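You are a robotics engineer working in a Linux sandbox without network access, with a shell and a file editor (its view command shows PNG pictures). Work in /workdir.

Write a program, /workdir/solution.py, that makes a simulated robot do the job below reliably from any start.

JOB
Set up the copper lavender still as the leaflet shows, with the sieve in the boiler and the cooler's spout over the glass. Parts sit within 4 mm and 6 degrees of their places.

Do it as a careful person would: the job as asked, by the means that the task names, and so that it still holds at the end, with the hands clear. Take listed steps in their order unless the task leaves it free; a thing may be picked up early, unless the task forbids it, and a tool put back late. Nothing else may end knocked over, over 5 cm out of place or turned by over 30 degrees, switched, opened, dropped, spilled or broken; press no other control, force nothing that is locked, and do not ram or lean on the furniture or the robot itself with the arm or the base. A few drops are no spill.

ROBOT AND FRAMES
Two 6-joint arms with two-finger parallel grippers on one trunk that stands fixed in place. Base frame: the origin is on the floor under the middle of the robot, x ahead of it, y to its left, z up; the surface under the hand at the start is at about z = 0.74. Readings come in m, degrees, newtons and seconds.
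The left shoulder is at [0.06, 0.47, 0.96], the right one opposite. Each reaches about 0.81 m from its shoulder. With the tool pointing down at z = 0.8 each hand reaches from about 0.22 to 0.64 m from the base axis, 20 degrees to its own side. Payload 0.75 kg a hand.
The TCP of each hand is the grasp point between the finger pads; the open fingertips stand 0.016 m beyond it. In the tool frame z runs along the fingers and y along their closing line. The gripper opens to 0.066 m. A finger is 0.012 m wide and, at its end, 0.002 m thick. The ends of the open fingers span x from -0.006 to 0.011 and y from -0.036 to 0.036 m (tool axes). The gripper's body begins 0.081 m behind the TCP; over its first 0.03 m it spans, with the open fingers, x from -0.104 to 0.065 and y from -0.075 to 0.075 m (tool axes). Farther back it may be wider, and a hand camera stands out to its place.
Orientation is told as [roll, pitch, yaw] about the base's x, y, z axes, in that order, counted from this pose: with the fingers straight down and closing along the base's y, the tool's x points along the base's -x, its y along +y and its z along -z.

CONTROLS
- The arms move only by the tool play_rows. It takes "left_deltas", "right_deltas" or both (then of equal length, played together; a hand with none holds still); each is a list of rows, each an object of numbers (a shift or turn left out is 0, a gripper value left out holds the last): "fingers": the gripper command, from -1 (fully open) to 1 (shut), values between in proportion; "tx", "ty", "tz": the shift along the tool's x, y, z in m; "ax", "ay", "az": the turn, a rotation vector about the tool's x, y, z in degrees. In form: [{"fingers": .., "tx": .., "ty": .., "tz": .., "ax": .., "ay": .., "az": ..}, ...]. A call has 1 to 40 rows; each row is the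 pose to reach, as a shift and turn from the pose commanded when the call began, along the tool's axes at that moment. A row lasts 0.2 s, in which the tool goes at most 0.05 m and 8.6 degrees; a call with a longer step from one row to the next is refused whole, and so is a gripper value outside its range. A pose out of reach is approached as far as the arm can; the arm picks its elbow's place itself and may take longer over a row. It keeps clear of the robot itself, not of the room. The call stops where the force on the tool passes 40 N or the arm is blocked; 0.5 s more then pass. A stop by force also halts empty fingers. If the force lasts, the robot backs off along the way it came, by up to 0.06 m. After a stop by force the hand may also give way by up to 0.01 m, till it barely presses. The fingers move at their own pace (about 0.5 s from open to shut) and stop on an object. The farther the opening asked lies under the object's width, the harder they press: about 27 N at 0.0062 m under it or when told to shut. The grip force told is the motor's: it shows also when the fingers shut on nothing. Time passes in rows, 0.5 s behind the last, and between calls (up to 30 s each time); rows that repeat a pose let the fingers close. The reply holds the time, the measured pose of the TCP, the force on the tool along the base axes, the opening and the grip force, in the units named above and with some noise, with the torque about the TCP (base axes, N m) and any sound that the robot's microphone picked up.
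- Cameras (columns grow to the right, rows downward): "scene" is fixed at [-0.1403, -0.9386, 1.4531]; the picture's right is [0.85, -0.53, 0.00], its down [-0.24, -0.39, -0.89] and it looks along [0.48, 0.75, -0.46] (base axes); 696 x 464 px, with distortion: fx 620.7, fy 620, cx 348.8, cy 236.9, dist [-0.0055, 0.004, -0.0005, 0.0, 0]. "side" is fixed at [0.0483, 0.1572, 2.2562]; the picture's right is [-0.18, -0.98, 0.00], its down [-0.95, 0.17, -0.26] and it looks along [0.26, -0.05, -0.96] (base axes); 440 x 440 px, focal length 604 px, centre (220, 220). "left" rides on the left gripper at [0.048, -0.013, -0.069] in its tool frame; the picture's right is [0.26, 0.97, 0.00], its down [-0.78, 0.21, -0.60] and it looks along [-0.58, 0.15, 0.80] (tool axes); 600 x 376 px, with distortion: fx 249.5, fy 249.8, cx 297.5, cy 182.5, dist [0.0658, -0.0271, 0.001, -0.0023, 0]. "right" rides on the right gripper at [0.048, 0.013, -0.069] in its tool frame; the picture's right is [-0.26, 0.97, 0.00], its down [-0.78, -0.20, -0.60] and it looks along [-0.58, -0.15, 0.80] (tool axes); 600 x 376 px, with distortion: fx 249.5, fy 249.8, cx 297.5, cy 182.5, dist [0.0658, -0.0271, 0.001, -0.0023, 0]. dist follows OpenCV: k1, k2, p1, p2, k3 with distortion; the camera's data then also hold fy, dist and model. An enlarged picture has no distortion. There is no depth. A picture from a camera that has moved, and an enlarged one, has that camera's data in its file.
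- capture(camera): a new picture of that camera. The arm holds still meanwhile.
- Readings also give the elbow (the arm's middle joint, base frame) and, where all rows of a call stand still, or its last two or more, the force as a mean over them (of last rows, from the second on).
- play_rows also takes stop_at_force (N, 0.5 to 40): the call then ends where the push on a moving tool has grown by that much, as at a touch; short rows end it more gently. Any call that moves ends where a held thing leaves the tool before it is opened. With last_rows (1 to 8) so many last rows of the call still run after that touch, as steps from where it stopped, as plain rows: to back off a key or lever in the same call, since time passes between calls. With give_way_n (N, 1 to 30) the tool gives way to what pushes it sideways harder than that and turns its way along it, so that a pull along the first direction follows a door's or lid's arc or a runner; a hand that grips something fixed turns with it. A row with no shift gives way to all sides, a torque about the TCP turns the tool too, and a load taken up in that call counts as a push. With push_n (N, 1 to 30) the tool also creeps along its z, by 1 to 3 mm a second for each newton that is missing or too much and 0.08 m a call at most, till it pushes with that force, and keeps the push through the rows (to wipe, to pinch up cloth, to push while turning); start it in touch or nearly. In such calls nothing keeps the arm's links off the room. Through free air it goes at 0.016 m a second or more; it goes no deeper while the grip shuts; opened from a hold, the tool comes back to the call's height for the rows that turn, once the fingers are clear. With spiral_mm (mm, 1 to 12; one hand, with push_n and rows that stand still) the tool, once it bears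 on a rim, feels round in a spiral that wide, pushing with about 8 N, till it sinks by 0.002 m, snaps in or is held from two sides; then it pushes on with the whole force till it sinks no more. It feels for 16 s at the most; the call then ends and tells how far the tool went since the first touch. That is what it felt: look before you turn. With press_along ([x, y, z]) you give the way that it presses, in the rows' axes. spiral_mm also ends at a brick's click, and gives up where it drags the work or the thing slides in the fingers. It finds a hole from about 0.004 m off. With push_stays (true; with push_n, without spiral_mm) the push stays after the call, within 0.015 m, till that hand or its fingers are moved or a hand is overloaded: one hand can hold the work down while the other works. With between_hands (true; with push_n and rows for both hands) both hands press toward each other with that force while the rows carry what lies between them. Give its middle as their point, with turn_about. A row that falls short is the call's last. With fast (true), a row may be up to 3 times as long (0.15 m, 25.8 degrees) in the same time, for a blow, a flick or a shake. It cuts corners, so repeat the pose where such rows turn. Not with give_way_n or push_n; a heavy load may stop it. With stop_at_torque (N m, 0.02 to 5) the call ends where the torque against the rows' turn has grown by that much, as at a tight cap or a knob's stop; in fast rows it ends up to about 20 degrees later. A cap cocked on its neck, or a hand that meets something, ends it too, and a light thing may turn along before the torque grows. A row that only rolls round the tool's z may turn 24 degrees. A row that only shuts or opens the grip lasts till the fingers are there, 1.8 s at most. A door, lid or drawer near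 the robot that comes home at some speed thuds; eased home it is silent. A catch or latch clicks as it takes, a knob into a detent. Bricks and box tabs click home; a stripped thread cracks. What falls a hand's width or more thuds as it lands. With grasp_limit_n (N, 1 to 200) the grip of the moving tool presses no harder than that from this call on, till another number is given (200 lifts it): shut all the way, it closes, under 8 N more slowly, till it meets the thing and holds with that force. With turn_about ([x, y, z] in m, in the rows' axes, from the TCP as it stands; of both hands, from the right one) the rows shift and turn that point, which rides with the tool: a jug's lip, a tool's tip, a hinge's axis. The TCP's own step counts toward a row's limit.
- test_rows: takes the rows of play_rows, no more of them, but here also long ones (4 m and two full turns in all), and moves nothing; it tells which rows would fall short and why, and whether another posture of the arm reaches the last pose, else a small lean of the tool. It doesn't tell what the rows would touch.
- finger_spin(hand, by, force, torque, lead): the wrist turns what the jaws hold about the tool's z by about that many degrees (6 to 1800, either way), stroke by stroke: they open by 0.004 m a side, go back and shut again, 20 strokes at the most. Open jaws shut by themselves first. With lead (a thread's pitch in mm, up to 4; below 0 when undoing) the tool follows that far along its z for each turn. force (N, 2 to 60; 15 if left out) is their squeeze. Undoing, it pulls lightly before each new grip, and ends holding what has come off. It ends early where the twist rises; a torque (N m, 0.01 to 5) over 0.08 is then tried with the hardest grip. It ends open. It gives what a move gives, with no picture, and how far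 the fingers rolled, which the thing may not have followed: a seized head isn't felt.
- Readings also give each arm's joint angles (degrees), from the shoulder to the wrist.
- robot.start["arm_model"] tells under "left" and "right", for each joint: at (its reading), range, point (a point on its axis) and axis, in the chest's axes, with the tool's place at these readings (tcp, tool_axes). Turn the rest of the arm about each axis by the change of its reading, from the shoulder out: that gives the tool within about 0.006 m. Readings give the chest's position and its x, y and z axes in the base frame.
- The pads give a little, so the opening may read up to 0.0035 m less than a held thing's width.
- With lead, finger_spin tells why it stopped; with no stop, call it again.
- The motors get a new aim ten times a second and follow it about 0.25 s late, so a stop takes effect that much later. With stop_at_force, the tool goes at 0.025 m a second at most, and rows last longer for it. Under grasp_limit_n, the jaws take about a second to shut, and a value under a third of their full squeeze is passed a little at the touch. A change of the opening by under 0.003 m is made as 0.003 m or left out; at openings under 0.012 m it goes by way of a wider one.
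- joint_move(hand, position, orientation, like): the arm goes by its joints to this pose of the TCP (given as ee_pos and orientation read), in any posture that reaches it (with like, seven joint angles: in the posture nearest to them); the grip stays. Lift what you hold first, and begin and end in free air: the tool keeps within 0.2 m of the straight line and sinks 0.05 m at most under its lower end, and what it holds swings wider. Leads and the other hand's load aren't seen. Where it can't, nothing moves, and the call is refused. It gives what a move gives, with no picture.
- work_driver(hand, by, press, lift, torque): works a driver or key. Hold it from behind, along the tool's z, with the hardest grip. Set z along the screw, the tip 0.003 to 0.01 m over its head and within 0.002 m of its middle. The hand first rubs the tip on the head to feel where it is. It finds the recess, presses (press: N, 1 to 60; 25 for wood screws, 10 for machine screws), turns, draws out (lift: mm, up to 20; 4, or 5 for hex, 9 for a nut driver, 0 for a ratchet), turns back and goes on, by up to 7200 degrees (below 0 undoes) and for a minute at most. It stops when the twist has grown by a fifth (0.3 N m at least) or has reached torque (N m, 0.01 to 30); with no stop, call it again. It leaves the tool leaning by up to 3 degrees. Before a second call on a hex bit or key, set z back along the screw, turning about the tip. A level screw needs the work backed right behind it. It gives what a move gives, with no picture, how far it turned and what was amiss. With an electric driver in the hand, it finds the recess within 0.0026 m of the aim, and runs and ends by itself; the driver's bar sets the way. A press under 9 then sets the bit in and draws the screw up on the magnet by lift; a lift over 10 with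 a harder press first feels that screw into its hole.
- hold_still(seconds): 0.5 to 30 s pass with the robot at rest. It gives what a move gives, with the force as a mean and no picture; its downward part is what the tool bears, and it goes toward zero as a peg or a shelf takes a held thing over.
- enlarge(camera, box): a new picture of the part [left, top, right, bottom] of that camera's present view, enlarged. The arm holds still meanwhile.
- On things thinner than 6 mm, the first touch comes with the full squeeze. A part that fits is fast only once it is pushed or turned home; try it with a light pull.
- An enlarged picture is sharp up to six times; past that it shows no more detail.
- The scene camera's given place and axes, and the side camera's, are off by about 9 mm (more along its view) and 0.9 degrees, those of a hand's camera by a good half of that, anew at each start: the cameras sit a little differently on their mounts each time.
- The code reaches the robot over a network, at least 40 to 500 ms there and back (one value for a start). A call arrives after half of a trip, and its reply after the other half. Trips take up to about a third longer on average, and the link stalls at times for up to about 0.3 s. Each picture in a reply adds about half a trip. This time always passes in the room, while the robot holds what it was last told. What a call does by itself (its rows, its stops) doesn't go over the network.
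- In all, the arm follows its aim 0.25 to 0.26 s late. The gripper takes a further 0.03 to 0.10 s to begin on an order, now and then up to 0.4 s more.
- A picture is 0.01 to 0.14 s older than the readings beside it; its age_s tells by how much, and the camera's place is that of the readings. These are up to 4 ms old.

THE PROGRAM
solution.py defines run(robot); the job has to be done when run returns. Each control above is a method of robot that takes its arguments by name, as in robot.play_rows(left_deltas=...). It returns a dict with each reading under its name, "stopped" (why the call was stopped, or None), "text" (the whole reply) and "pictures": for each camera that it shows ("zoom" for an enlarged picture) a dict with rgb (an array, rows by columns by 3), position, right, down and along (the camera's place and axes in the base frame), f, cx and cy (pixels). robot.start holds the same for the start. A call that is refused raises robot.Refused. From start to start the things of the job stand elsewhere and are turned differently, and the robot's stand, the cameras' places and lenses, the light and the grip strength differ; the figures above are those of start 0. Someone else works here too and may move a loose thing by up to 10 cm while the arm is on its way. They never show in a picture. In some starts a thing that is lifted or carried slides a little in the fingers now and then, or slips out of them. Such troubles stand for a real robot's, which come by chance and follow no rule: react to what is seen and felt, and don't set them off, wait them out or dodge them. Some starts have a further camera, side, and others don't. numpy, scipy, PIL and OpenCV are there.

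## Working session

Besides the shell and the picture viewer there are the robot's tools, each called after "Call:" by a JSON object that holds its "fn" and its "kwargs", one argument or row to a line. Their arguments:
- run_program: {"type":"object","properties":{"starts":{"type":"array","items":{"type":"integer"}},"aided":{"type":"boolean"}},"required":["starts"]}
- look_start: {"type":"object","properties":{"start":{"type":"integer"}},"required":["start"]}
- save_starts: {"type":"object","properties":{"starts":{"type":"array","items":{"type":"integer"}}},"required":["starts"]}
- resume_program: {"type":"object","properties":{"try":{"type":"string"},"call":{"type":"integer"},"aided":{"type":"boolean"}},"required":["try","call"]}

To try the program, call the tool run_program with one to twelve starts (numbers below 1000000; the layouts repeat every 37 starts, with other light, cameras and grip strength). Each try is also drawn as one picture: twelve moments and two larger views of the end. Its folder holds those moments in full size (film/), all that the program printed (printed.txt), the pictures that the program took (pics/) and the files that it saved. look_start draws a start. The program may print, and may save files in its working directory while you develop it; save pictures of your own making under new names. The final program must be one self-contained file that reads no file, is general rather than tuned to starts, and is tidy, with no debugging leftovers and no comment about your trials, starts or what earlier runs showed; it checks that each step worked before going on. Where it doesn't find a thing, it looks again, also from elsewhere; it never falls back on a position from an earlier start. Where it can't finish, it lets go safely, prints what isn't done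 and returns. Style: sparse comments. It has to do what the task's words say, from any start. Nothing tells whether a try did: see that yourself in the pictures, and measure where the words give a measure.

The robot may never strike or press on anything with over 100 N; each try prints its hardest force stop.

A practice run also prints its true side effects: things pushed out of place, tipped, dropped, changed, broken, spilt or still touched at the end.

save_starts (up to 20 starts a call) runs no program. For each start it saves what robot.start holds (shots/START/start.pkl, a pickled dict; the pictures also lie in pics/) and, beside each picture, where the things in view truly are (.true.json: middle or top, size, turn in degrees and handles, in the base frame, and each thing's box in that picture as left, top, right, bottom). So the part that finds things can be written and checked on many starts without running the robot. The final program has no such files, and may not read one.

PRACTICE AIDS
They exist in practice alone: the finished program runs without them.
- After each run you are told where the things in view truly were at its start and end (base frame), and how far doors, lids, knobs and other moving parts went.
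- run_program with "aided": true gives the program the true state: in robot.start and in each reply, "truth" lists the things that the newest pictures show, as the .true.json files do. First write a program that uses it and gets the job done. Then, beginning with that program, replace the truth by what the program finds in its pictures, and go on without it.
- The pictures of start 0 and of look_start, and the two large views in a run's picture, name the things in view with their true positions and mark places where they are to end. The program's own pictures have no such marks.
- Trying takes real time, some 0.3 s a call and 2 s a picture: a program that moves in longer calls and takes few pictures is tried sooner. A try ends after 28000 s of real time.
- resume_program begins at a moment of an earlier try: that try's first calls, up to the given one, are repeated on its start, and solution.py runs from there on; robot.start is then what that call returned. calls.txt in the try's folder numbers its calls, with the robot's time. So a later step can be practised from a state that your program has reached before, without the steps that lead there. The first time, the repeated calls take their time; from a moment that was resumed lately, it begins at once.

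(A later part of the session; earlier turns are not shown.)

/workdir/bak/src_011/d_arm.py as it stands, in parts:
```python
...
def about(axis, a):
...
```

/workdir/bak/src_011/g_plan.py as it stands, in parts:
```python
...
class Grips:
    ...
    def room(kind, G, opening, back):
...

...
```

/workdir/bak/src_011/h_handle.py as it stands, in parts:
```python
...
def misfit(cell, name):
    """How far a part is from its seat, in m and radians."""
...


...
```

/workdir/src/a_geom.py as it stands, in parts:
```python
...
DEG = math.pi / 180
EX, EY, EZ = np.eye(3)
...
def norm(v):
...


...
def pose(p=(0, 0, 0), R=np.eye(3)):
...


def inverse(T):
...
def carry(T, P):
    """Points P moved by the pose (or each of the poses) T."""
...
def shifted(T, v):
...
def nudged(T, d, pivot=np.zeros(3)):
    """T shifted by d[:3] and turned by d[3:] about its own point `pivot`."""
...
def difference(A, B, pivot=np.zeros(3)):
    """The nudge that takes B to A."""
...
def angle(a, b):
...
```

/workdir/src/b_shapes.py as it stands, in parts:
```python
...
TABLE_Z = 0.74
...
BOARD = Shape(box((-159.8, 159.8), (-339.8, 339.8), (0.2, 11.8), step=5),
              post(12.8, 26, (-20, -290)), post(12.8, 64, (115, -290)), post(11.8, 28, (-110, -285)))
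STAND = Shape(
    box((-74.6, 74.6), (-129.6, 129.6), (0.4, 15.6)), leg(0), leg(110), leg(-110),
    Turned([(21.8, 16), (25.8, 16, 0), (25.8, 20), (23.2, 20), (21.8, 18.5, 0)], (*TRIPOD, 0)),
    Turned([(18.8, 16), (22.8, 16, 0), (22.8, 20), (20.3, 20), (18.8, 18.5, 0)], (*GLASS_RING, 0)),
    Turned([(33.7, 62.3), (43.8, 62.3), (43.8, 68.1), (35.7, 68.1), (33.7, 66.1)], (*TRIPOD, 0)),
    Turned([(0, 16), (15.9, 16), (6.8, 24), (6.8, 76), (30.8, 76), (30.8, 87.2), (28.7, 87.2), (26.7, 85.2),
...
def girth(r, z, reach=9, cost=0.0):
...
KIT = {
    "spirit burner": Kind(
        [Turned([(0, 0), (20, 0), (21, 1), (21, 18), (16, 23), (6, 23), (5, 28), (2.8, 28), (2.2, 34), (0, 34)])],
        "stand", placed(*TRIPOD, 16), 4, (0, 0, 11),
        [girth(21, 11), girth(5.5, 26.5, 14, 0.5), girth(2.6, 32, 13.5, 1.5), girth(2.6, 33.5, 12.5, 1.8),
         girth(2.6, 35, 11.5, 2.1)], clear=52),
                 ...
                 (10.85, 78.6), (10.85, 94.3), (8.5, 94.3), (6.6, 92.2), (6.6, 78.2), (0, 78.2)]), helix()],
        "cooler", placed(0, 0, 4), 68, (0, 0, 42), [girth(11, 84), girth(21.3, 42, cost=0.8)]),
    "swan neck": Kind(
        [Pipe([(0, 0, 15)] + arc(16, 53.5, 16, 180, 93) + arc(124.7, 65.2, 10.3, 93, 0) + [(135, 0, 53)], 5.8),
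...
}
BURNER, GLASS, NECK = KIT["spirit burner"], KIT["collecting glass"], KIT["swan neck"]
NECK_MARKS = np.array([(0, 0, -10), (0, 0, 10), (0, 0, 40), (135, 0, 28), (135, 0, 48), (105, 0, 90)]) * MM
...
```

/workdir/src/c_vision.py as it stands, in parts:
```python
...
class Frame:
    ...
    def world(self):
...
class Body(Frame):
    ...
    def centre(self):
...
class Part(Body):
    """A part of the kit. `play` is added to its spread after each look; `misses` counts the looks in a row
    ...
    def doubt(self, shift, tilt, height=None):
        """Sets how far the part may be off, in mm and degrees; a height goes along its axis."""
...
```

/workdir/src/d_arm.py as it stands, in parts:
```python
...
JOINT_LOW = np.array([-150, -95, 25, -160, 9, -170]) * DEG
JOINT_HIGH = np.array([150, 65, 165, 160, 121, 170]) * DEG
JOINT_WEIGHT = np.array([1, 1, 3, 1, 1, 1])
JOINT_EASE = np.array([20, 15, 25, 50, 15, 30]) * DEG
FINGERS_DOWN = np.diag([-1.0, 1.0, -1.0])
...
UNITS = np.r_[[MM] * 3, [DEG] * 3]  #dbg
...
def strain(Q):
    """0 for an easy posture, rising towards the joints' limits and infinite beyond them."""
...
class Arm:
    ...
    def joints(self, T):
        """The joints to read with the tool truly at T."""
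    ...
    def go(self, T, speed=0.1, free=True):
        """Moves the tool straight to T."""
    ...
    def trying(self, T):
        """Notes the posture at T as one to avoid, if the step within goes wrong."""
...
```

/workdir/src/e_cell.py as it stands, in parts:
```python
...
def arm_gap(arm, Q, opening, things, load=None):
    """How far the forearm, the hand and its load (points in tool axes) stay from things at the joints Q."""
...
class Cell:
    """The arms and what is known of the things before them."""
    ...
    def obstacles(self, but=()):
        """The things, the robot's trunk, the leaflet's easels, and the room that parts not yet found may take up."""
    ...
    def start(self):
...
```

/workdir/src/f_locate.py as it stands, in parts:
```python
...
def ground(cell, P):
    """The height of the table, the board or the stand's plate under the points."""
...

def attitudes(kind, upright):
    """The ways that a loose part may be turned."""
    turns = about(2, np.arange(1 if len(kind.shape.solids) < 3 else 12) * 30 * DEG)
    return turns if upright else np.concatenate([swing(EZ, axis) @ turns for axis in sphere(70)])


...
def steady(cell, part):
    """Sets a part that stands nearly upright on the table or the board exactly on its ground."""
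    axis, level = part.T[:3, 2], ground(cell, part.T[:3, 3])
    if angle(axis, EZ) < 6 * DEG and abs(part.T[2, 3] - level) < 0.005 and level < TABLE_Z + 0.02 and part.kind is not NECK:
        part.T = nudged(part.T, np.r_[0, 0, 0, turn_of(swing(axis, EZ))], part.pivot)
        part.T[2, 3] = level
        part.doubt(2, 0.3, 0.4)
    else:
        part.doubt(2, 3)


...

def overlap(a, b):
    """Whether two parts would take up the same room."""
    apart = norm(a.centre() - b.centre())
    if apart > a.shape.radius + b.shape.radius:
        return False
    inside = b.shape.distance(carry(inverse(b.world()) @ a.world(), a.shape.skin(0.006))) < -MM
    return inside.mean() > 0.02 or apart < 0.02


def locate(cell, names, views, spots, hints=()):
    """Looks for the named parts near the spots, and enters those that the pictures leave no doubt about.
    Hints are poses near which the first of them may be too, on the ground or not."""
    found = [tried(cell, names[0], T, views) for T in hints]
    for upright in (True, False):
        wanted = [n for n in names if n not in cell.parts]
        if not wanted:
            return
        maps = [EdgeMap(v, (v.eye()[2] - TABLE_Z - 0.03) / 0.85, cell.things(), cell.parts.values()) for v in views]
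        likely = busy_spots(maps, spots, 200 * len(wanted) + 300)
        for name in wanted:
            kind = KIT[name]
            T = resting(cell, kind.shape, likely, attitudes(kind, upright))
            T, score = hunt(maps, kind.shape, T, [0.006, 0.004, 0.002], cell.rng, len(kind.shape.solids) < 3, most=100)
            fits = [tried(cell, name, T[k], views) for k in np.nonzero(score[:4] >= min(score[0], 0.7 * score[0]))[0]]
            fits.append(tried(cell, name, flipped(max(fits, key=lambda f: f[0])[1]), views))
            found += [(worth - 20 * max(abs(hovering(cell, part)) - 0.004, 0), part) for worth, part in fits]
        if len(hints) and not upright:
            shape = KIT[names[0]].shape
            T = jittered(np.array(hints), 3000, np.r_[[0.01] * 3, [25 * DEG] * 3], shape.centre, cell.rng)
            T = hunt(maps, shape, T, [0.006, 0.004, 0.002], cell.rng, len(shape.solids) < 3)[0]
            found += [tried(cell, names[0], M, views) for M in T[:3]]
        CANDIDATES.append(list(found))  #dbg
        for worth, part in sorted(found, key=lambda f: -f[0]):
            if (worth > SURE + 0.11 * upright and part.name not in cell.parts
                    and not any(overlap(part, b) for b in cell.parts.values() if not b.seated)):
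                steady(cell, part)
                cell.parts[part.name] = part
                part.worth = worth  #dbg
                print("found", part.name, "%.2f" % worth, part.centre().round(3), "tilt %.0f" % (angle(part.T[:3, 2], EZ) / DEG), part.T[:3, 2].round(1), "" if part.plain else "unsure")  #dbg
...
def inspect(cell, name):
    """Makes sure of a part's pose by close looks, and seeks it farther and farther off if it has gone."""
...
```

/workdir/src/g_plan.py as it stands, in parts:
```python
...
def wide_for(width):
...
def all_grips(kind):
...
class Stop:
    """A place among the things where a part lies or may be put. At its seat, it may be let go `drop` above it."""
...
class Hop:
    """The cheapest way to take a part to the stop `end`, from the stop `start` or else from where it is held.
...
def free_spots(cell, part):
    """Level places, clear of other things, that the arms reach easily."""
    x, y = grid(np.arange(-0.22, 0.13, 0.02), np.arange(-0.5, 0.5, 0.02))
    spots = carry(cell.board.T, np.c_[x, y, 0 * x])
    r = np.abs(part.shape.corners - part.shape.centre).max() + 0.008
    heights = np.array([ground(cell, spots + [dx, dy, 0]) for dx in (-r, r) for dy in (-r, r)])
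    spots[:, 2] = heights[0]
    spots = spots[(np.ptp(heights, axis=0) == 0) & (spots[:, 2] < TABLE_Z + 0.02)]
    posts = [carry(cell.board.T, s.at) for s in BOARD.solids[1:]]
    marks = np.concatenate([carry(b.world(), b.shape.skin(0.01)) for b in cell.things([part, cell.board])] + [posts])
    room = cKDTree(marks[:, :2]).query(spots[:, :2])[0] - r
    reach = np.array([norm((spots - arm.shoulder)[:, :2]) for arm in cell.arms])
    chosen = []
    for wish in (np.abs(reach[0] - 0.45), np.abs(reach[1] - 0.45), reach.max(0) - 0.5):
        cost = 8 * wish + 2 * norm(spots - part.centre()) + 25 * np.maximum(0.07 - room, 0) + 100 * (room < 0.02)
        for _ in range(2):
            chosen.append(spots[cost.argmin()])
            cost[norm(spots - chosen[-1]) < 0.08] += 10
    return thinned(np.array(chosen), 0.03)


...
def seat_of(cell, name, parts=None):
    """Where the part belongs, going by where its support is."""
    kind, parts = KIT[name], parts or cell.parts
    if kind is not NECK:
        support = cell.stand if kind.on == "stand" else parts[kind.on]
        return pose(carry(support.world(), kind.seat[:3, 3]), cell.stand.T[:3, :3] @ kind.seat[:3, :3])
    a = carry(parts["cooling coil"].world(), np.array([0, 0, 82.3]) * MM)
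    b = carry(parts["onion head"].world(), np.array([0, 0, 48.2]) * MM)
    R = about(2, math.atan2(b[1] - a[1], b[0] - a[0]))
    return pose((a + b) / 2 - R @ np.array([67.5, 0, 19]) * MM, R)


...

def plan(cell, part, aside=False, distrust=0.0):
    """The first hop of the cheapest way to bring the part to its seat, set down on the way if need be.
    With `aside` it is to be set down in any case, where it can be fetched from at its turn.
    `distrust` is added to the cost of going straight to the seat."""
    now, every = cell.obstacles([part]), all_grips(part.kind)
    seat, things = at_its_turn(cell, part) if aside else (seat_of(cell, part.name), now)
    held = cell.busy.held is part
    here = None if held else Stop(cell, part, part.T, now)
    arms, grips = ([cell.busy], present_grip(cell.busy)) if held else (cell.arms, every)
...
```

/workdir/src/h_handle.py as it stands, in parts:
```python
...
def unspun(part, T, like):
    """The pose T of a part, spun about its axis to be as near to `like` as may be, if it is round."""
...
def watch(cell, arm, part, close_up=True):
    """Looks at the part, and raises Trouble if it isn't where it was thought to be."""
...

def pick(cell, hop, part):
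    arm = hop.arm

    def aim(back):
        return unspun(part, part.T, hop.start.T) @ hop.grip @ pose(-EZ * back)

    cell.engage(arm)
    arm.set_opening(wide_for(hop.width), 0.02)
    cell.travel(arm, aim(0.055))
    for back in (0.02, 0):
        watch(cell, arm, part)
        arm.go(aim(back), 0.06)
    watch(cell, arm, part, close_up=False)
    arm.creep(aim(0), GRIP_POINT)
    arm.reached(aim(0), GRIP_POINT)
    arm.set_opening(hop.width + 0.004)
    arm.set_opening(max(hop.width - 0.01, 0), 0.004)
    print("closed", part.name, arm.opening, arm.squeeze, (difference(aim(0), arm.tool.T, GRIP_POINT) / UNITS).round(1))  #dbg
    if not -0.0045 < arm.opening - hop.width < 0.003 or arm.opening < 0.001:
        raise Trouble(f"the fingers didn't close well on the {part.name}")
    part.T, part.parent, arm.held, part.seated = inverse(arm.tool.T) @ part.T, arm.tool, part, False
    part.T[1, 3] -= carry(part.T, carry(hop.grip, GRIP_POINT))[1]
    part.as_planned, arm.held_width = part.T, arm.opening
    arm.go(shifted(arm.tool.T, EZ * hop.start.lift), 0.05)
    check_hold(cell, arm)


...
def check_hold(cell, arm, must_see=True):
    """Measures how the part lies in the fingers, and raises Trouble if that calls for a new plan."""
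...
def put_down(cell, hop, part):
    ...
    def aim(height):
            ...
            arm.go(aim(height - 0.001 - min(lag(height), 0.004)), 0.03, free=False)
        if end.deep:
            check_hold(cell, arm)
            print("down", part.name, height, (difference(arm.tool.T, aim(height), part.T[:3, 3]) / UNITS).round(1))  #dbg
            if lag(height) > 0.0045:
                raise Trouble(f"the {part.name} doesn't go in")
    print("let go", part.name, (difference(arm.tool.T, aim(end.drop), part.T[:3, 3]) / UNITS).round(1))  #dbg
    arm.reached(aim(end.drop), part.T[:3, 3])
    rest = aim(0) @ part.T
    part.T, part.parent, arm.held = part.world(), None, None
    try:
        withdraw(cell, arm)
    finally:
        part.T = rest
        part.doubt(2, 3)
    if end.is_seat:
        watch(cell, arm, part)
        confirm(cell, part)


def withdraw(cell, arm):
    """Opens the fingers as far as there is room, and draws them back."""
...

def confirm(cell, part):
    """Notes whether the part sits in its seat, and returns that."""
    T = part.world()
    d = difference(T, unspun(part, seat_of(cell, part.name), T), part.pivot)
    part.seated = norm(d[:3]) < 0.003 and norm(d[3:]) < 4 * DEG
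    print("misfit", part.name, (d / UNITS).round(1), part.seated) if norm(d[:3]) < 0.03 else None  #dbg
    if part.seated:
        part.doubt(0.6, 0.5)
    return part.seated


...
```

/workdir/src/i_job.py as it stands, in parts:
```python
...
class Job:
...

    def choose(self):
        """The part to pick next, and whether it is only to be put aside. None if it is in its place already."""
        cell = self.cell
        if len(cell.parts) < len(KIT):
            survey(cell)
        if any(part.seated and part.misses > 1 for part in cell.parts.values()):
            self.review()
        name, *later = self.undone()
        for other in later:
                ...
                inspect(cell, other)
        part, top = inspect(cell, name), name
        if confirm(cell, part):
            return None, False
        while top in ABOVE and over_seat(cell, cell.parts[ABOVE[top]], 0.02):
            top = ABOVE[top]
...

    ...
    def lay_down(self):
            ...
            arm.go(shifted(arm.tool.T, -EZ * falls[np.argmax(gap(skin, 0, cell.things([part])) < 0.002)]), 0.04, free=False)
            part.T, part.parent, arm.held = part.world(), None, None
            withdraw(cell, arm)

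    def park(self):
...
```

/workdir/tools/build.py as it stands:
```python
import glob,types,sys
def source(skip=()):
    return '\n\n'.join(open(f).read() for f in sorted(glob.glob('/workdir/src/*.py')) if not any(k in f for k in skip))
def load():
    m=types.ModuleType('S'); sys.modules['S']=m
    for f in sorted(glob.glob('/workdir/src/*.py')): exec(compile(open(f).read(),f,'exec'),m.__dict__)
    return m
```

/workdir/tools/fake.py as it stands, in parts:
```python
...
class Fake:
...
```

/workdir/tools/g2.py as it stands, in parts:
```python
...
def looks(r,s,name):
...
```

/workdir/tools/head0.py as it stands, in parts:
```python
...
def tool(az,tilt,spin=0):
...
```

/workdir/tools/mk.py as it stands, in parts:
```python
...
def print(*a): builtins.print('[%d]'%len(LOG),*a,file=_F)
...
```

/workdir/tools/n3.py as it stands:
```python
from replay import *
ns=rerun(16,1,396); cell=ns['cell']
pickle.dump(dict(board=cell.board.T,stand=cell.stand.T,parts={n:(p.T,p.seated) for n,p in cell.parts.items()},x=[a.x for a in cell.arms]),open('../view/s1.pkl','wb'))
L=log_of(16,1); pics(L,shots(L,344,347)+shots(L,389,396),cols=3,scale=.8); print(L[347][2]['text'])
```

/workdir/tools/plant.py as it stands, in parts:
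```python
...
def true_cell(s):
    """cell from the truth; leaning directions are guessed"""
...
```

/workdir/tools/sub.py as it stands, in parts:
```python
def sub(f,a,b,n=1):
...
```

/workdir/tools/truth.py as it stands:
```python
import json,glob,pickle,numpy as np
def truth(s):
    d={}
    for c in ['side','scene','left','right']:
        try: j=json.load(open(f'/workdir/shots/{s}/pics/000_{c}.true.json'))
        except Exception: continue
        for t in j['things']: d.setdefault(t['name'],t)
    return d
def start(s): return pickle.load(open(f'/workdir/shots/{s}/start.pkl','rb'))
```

View /workdir/view/a.png

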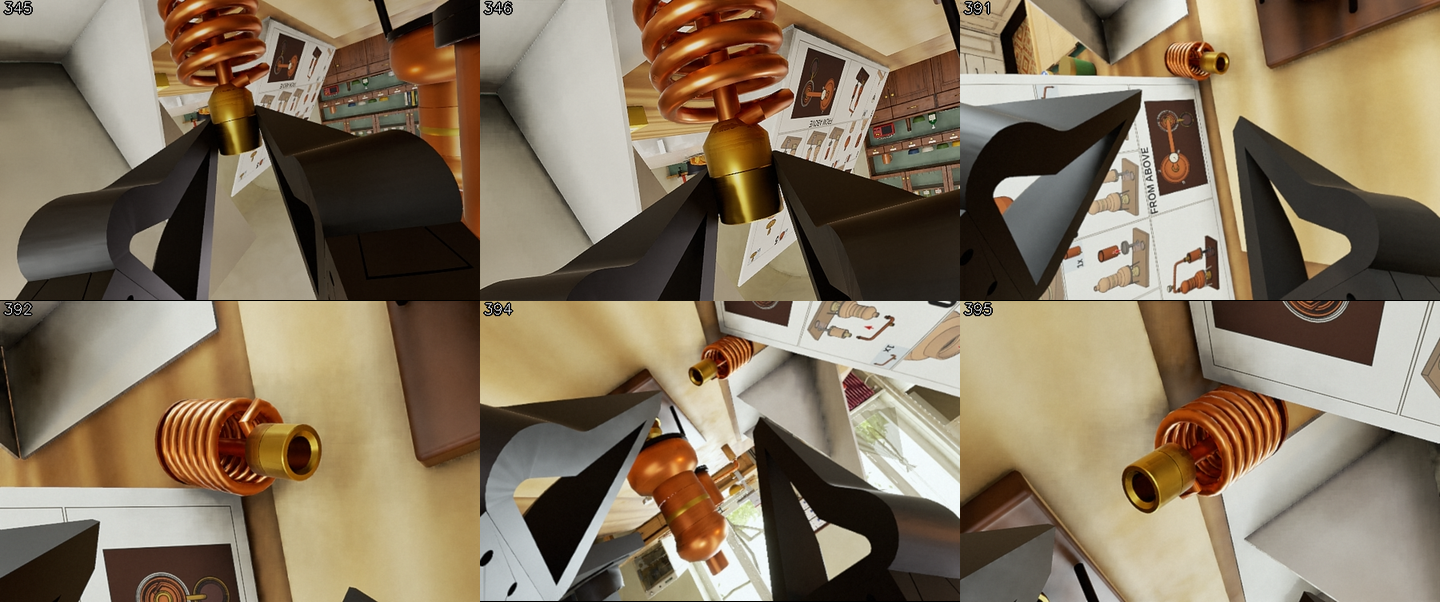

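```bash
cd /workdir/tools; export OMP_NUM_THREADS=1 OPENBLAS_NUM_THREADS=1; cat > n4.py <<'E'
from plant import *
D=pickle.load(open('../view/s1.pkl','rb')); c=Cell(Fake(1)); c.board=Body('board',BOARD,D['board']); c.stand=Body('stand',STAND,D['stand'])
for n,(T,s) in D['parts'].items(): c.parts[n]=Part(n,T); c.parts[n].seated=s
for a,x in zip(c.arms,D['x']): a.x=x
p=c.parts['cooling coil']; print(c.board.T[:3,3],carry(p.T,np.array([0,0,.084])))
G=all_grips(p.kind); tool=(p.T@G.G).reshape(-1,4,4); W=np.repeat(G.width,G.G.shape[1])
for a in c.arms:
    Q=a.joints(tool); ok=np.isfinite(strain(Q))&(tool[:,2,2]<.15); Qb=a.joints(tool@pose(-EZ*.055)); ok2=ok&np.isfinite(strain(Qb)); print(a.name,len(ok),ok.sum(),ok2.sum())
    for i in np.nonzero(ok)[0][:20]:
        print(tool[i,:3,2].round(2),W[i],(Q[i]/DEG).round(),ok2[i],[(b.name,round(arm_gap(a,Q[i][None],wide_for(W[i]),[b])[0],4)) for b in c.obstacles([p]) if arm_gap(a,Q[i][None],wide_for(W[i]),[b])[0]<.004])
    w=tool[:,:3,3]-.2*tool[:,:3,2]-a.shoulder; print('least wrist distance',norm(w)[tool[:,2,2]<.15].min())
E
python n4.py
```

```text
Traceback (most recent call last):
  File "/workdir/tools/n4.py", line 5, in <module>
    p=c.parts['cooling coil']; print(c.board.T[:3,3],carry(p.T,np.array([0,0,.084])))
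      ~~~~~~~^^^^^^^^^^^^^^^^
KeyError: 'cooling coil'
```

```bash
cd /workdir/tools; export OMP_NUM_THREADS=1 OPENBLAS_NUM_THREADS=1; sed -i 's/rerun(16,1,396)/rerun(16,1,390)/; s/^pickle.dump(dict(board=cell.board.T,stand=cell.stand.T,parts={n:(p.T,p.seated) for n,p in cell.parts.items()}/pickle.dump(dict(board=cell.board.T,stand=cell.stand.T,parts={p.name:(p.T,p.seated) for p in list(cell.parts.values())+[[q for w,q in ns["CANDIDATES"][-1] if hasattr(q,"worth")][-1]]}/' n3.py; python n3.py | head -3; python n4.py
```

```text
end
t: 540.4
left_ee_pos: [0.3587, 0.5161, 1.1233]
[ 0.5626 -0.07    0.74  ] [0.6857 0.0522 0.7858]
right 4356 0 0
least wrist distance 0.6246376097005157
left 4356 0 0
least wrist distance 0.5631896636339829
```

```bash
cd /workdir/tools; python - <<'E'
from dev import *
for s in (1,5):
  m=start(s)['arm_model']
  for h in m: print(h,m[h]['range'] if 'range' in m[h] else m[h].keys())
E
python reach.py 16 | tail -5
```

```text
left [[-175.0, 175.0], [-104.0, 70.0], [0.0, 0.0], [2.0, 178.0], [-175.0, 175.0], [-105.0, 126.0], [-175.0, 175.0]]
right [[-175.0, 175.0], [-104.0, 70.0], [0.0, 0.0], [2.0, 178.0], [-175.0, 175.0], [-105.0, 126.0], [-175.0, 175.0]]
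left [[-175.0, 175.0], [-104.0, 70.0], [0.0, 0.0], [2.0, 178.0], [-175.0, 175.0], [-105.0, 126.0], [-175.0, 175.0]]
right [[-175.0, 175.0], [-104.0, 70.0], [0.0, 0.0], [2.0, 178.0], [-175.0, 175.0], [-105.0, 126.0], [-175.0, 175.0]]
```

```bash
cd /workdir/tools; export OMP_NUM_THREADS=1 OPENBLAS_NUM_THREADS=1; cp -r ../src ../bak/src_016; python - <<'E'
from sub import sub
sub('d_arm.py','JOINT_HIGH = np.array([150, 65, 165, 160, 121, 170]) * DEG','JOINT_HIGH = np.array([150, 68.5, 165, 160, 121, 170]) * DEG')
sub('d_arm.py','JOINT_EASE = np.array([20, 15, 25, 50, 15, 30]) * DEG','JOINT_EASE = np.array([20, 18, 25, 50, 15, 30]) * DEG')
sub('d_arm.py','JOINT_WEIGHT = np.array([1, 1, 3, 1, 1, 1])','JOINT_WEIGHT = np.array([1, 1.5, 3, 1, 1, 1])')
sub('b_shapes.py','[girth(11, 84), girth(21.3, 42, cost=0.8)]','\n        [girth(11, 84), girth(11, 89, 12, 2), girth(21.3, 42, cost=0.8)]')
sub('b_shapes.py','68, (0, 0, 42), \n','68, (0, 0, 42),\n')
sub('b_shapes.py','BURNER, GLASS, NECK = KIT["spirit burner"], KIT["collecting glass"], KIT["swan neck"]','BURNER, GLASS, COOLER, NECK = (KIT[n] for n in ("spirit burner", "collecting glass", "cooler", "swan neck"))')
sub('f_locate.py','''def overlap(a, b):
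    """Whether two parts would take up the same room."""
    apart = norm(a.centre() - b.centre())
    if apart > a.shape.radius + b.shape.radius:
''','''def overlap(cell, a, b):
    """Whether two parts would take up the same room. On the stand they do nest."""
    apart = norm(a.centre() - b.centre())
    if apart > a.shape.radius + b.shape.radius or over_stand(cell, b.centre()):
''')
sub('f_locate.py','not any(overlap(part, b) for b in cell.parts.values() if not b.seated)','not any(overlap(cell, part, b) for b in cell.parts.values())')
sub('f_locate.py','''def attitudes(kind''','''def over_stand(cell, P):
    return ground(cell, P) > TABLE_Z + 0.02


def attitudes(kind''')
sub('f_locate.py','''    if angle(axis, EZ) < 6 * DEG and abs(part.T[2, 3] - level) < 0.005 and level < TABLE_Z + 0.02 and part.kind is not NECK:
''','''    stands = angle(axis, EZ) < 6 * DEG and abs(part.T[2, 3] - level) < 0.005
    if stands and part.kind is not NECK and not over_stand(cell, part.T[:3, 3]):
''')
sub('g_plan.py','''(spots[:, 2] < TABLE_Z + 0.02)]''','''~over_stand(cell, spots)]''')
sub('h_handle.py','''def pick(cell, hop, part):
    arm = hop.arm
''','''def grasp(cell, hop, part):
    arm = hop.arm
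''')
sub('h_handle.py','''    arm.go(shifted(arm.tool.T, EZ * hop.start.lift), 0.05)
    check_hold(cell, arm)
''','''

def pick(cell, hop, part):
    grasp(cell, hop, part)
    hop.arm.go(shifted(hop.arm.tool.T, EZ * hop.start.lift), 0.05)
    check_hold(cell, hop.arm)


def twist(cell, hop, part):
    """Turns a part in its seat till it points the right way."""
    arm = hop.arm
    grasp(cell, hop, part)
    rest = nudged(part.world(), np.r_[np.zeros(5), -misfit(cell, part)[5]])
    try:
        for _ in range(2):
            arm.go(rest @ inverse(part.T), 0.015, free=False)
            if abs(misfit(cell, part)[5]) < DEG:
                break
    finally:
        release(cell, arm, rest)
''')
sub('h_handle.py','''    rest = aim(0) @ part.T
    part.T, part.parent, arm.held = part.world(), None, None
    try:
        withdraw(cell, arm)
    finally:
        part.T = rest
        part.doubt(2, 3)
    if end.is_seat:
        watch(cell, arm, part)
        confirm(cell, part)
''','''    release(cell, arm, aim(0) @ part.T)
    # The cooler's spout may be out of sight from here, so it is confirmed by later looks.
    if end.is_seat and part.kind is not COOLER:
        watch(cell, arm, part)
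        confirm(cell, part)


def release(cell, arm, rest):
    """Lets go of the held part, which should come to lie at the pose `rest`."""
    part = arm.held
    part.T, part.parent, arm.held = part.world(), None, None
    try:
        withdraw(cell, arm)
    finally:
        part.T = rest
        part.doubt(2, 3)
''')
sub('h_handle.py','''def confirm(cell, part):
    """Notes whether the part sits in its seat, and returns that."""
    T = part.world()
    d = difference(T, unspun(part, seat_of(cell, part.name), T), part.pivot)
''','''def misfit(cell, part):
    T = part.world()
    return difference(T, unspun(part, seat_of(cell, part.name), T), part.pivot)


def askew(cell, part, by):
    """Whether the part is the cooler and sits in its seat, but is turned by more than `by` degrees."""
    d = misfit(cell, part)
    sits = norm(part.T[:3, 3] - seat_of(cell, part.name)[:3, 3]) < 0.003 and angle(part.T[:3, 2], EZ) < 3 * DEG
    return part.kind is COOLER and sits and abs(d[5]) > by * DEG


def confirm(cell, part):
    """Notes whether the part sits in its seat, and returns that."""
    d = misfit(cell, part)
''')
sub('g_plan.py','''def plan(cell, part,''','''def plan_twist(cell, part):
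    """A hop that turns the part in its seat without lifting it."""
    things = cell.obstacles([part])
    stops = [Stop(cell, part, T, things, True) for T in (part.T, pose(part.T[:3, 3], seat_of(cell, part.name)[:3, :3]))]
    for stop in stops:
        stop.lift = 0
    return Hop(cell.arms, all_grips(part.kind), *stops)


def plan(cell, part,''')
sub('i_job.py','''        part, top = inspect(cell, name), name
        if confirm(cell, part):
''','''        part, top = inspect(cell, name), name
        if self.straighten(part) or confirm(cell, part):
''')
sub('i_job.py','''    def choose(self):
        """The part to pick next, and whether it is only to be put aside. None if it is in its place already."""
''','''    def straighten(self, part):
        """Turns the cooler in its seat if it needs that. Returns whether it did."""
        if not askew(self.cell, part, 2.5 if self.moves[part.name] < 5 else 3.5):
            return False
        hop = plan_twist(self.cell, part)
        print("===== twist", (misfit(self.cell, part) / UNITS).round(1), hop.total)  #dbg
        if not np.isfinite(hop.total):
            return False
        self.moves[part.name] += 1
        with hop.arm.trying(part.T @ hop.grip):
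            twist(self.cell, hop, part)
        return True

    def choose(self):
        """The part to pick next, and whether it is only to be put aside. None if it need not be picked."""
''')
sub('i_job.py','''            part.T, part.parent, arm.held = part.world(), None, None
            withdraw(cell, arm)
''','''            release(cell, arm, part.world())
''')
E
python n4.py | cut -c1-150; cat > twt.py <<'E'
from plant import *
for s in (0,3,9,18,36,34):
  for upto in (7,10):
    c=true_cell(s)
    for n in list(KIT)[:upto]: c.parts[n].T=seat_of(c,n); c.parts[n].seated=True
    p=c.parts['cooler']; p.T=p.T@pose(R=about(2,6*DEG)); h=plan_twist(c,p); print(s,upto,askew(c,p,2.5),round(h.total,1),h.arm.name,h.tool_at_end[:3,2].round(2))
E
python twt.py
```

```text
[ 0.5626 -0.07    0.74  ] [0.6857 0.0522 0.7858]
right 6264 0 0
least wrist distance 0.6195045301269035
left 6264 98 83
[ 0.73 -0.4  -0.55] 0.022 [-35.  68.  43.   9.  11. -19.] False [('stand', np.float64(0.002)), ('boiler', np.float64(-0.0238)), ('sieve', np.float64(-
[ 0.71 -0.44 -0.54] 0.022 [-34.  68.  44.  -8.  10. -11.] False [('stand', np.float64(-0.0024)), ('boiler', np.float64(-0.0186)), ('sieve', np.float64
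[ 0.69 -0.52 -0.5 ] 0.022 [-33.  68.  46. -50.   9.  12.] False [('boiler', np.float64(0.0012))]
[ 0.74 -0.55 -0.38] 0.022 [ -32.   68.   51. -133.   10.   65.] True [('board', np.float64(-0.006)), ('stand', np.float64(0.0012))]
[ 0.84 -0.37 -0.39] 0.022 [-37.  68.  51. 129.   9. -99.] True [('stand', np.float64(-0.0176)), ('boiler', np.float64(-0.0062)), ('sieve', np.float64(
[ 0.84 -0.37 -0.39] 0.022 [-37.  68.  52. 132.  10.  77.] True [('board', np.float64(-0.0214)), ('stand', np.float64(-0.0185)), ('swan neck', np.float
[ 0.84 -0.32 -0.45] 0.022 [-38.  68.  49.  90.  11. 119.] True [('board', np.float64(-0.0134)), ('stand', np.float64(-0.0155)), ('swan neck', np.float
[ 0.74 -0.55 -0.38] 0.022 [ -33.   68.   52. -135.   10. -112.] True [('board', np.float64(-0.008)), ('stand', np.float64(-0.001)), ('swan neck', np.f
[ 0.75 -0.36 -0.55] 0.022 [-36.  68.  45.  27.  11. 153.] False [('board', np.float64(-0.0066)), ('stand', np.float64(-0.014)), ('boiler', np.float64(
[ 0.73 -0.4  -0.55] 0.022 [-35.  68.  45.  11.  10. 159.] False [('board', np.float64(-0.0069)), ('stand', np.float64(-0.0032)), ('boiler', np.float64
[ 0.68 -0.56 -0.48] 0.022 [ -32.   68.   48.  -74.    9. -153.] True [('boiler', np.float64(0.0028))]
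[ 0.74 -0.28 -0.61] 0.022 [-38.  68.  40.  27.  21. -18.] True [('stand', np.float64(-0.0092)), ('boiler', np.float64(-0.0213)), ('sieve', np.float64(
[ 0.71 -0.33 -0.62] 0.022 [-36.  68.  41.  16.  19. -16.] True [('stand', np.float64(0.0006)), ('boiler', np.float64(-0.0226)), ('sieve', np.float64(-
[ 0.68 -0.39 -0.62] 0.022 [-35.  67.  42.   3.  18. -13.] True [('stand', np.float64(-0.0018)), ('boiler', np.float64(-0.0184)), ('sieve', np.float64(
[ 0.66 -0.44 -0.61] 0.022 [-34.  67.  43. -11.  17.  -8.] False [('stand', np.float64(0.0006)), ('boiler', np.float64(-0.0087)), ('sieve', np.float64(
[ 0.64 -0.49 -0.59] 0.022 [-33.  67.  44. -27.  16.  -2.] True [('boiler', np.float64(0.0004))]
[ 0.62 -0.54 -0.56] 0.022 [-32.  67.  45. -43.  16.   6.] True []
[ 0.62 -0.59 -0.52] 0.022 [-31.  67.  46. -60.  16.  13.] True []
[ 0.61 -0.63 -0.48] 0.022 [-30.  68.  48. -76.  17.  20.] True []
[ 0.61 -0.66 -0.43] 0.022 [-29.  68.  49. -90.  19.  25.] True [('board', np.float64(0.0024))]
least wrist distance 0.5552455794622296
0 7 True 0.2 right [ 0.11  0.63 -0.77]
0 10 True 2.8 right [ 0.97 -0.17 -0.17]
3 7 True 0.2 right [ 0.17  0.3  -0.94]
3 10 True 2.7 right [ 0.34  0.94 -0.  ]
9 7 True 0.7 left [ 0.72 -0.26 -0.64]
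9 10 True 3.3 left [ 0.93 -0.16 -0.34]
18 7 True 0.3 right [ 0.38  0.32 -0.87]
18 10 True 2.9 right [ 0.97 -0.17 -0.17]
36 7 True 0.2 right [ 0.17  0.3  -0.94]
36 10 True 2.6 right [ 0.34  0.94 -0.  ]
34 7 True 0.2 right [ 0.25  0.43 -0.87]
34 10 True 2.8 right [ 0.49  0.85 -0.17]
```

```bash
cd /workdir; ls; ls src tools bak runs | head -150; wc -l src/*.py; cat tools/build.py tools/mk.py tools/x6.py
```

```text
__pycache__
bak
pics
runs
shots
solution.py
src
start0
tools
view
bak:
src_011
src_012
src_015
src_016

runs:
003_start0
004_start0
005_start0
005_start15
005_start19
005_start2
005_start27
005_start8
006_start0
006_start12
006_start5
007_start0
007_start5
008_start0
008_start5
009_start0
010_start11
010_start15
010_start16
010_start2
010_start27
010_start28
010_start3
010_start36
010_start4
010_start7
011_start0
011_start12
011_start5
012_start12
012_start15
012_start18
012_start2
012_start27
012_start34
012_start36
012_start5
012_start7
012_start8
013_start34
014_start15
014_start2
014_start27
014_start28
014_start36
014_start4
014_start7
014_start9
015_start11
015_start15
015_start16
015_start2
015_start27
015_start3
015_start32
015_start34
015_start36
015_start7
016_start0
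016_start1
016_start10
016_start11
016_start13
016_start2
016_start3
016_start4
016_start6
016_start9

src:
a_geom.py
b_shapes.py
c_vision.py
c_wfind.py
d_arm.py
e_cell.py
f_locate.py
g_plan.py
h_handle.py
i_job.py

tools:
b1.py
build.py
cal1.py
cal2.py
cal3.py
dev.py
drops.py
e1.py
errmodel.py
f1.py
f2.py
f3.py
fake.py
fing.py
g1.py
g2.py
g3.py
g4.py
g5.py
handdata.py
head0.py
hp.pkl
hp2.pkl
kin0.py
l1.py
l2.py
l3.py
l4.py
m1.pkl
m1.py
m2.py
mk.py
modelfit.py
mont.py
n1.py
n2.py
n3.py
n4.py
n5.py
neckt.py
plant.py
r1.py
r2.py
reach.py
replay.py
s1.py
s2.py
spec0.py
spec1.py
spec2.py
spec3.py
sub.py
surv.py
t1.py
t2.py
t3.py
truth.py
twt.py
witt.py
x1.py
x2.py
   326 src/a_geom.py
   165 src/b_shapes.py
   267 src/c_vision.py
   137 src/c_wfind.py
   292 src/d_arm.py
   254 src/e_cell.py
   205 src/f_locate.py
   228 src/g_plan.py
   200 src/h_handle.py
   133 src/i_job.py
  2207 total
import glob,types,sys
def source(skip=()):
    return '\n\n'.join(open(f).read() for f in sorted(glob.glob('/workdir/src/*.py')) if not any(k in f for k in skip))
def load():
    m=types.ModuleType('S'); sys.modules['S']=m
    for f in sorted(glob.glob('/workdir/src/*.py')): exec(compile(open(f).read(),f,'exec'),m.__dict__)
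    return m
import sys; sys.path.insert(0,'/workdir/tools')
import build
REC='''
import pickle, time
class _Log:
    n=0; f=open('log.pkl','wb'); t=0
    def append(s,x): s.n+=1; pickle.dump(x,s.f); s.f.flush(); s.t=x[2].get('t',s.t)
    def __len__(s): return s.n
LOG=_Log()
class Rec:
    def __init__(s,r): s.r=r; s.start=r.start; s.Refused=r.Refused; LOG.append(('start',{},r.start))
    def __getattr__(s,n):
        def f(**k):
            try: out=getattr(s.r,n)(**k)
            except s.Refused as e: LOG.append((n,k,{'refused':str(e)})); raise
            LOG.append((n,k,out)); return out
        return f
import builtins
_F=open('dbg.txt','w',buffering=1)
def print(*a): builtins.print('[%d]'%len(LOG),*a,file=_F)
np.set_printoptions(precision=4,suppress=True,linewidth=200)

'''
if __name__=='__main__':
    open('/workdir/solution.py','w').write(build.source()+REC+open(sys.argv[1]).read())
_run=run
def run(robot):
    import traceback,resource
    t0=time.time()
    try: _run(Rec(robot))
    except Exception: builtins.print(traceback.format_exc()[-300:]); print(traceback.format_exc())
    print('t',time.time()-t0,time.process_time(),LOG.t,resource.getrusage(0).ru_maxrss/1e3)
```

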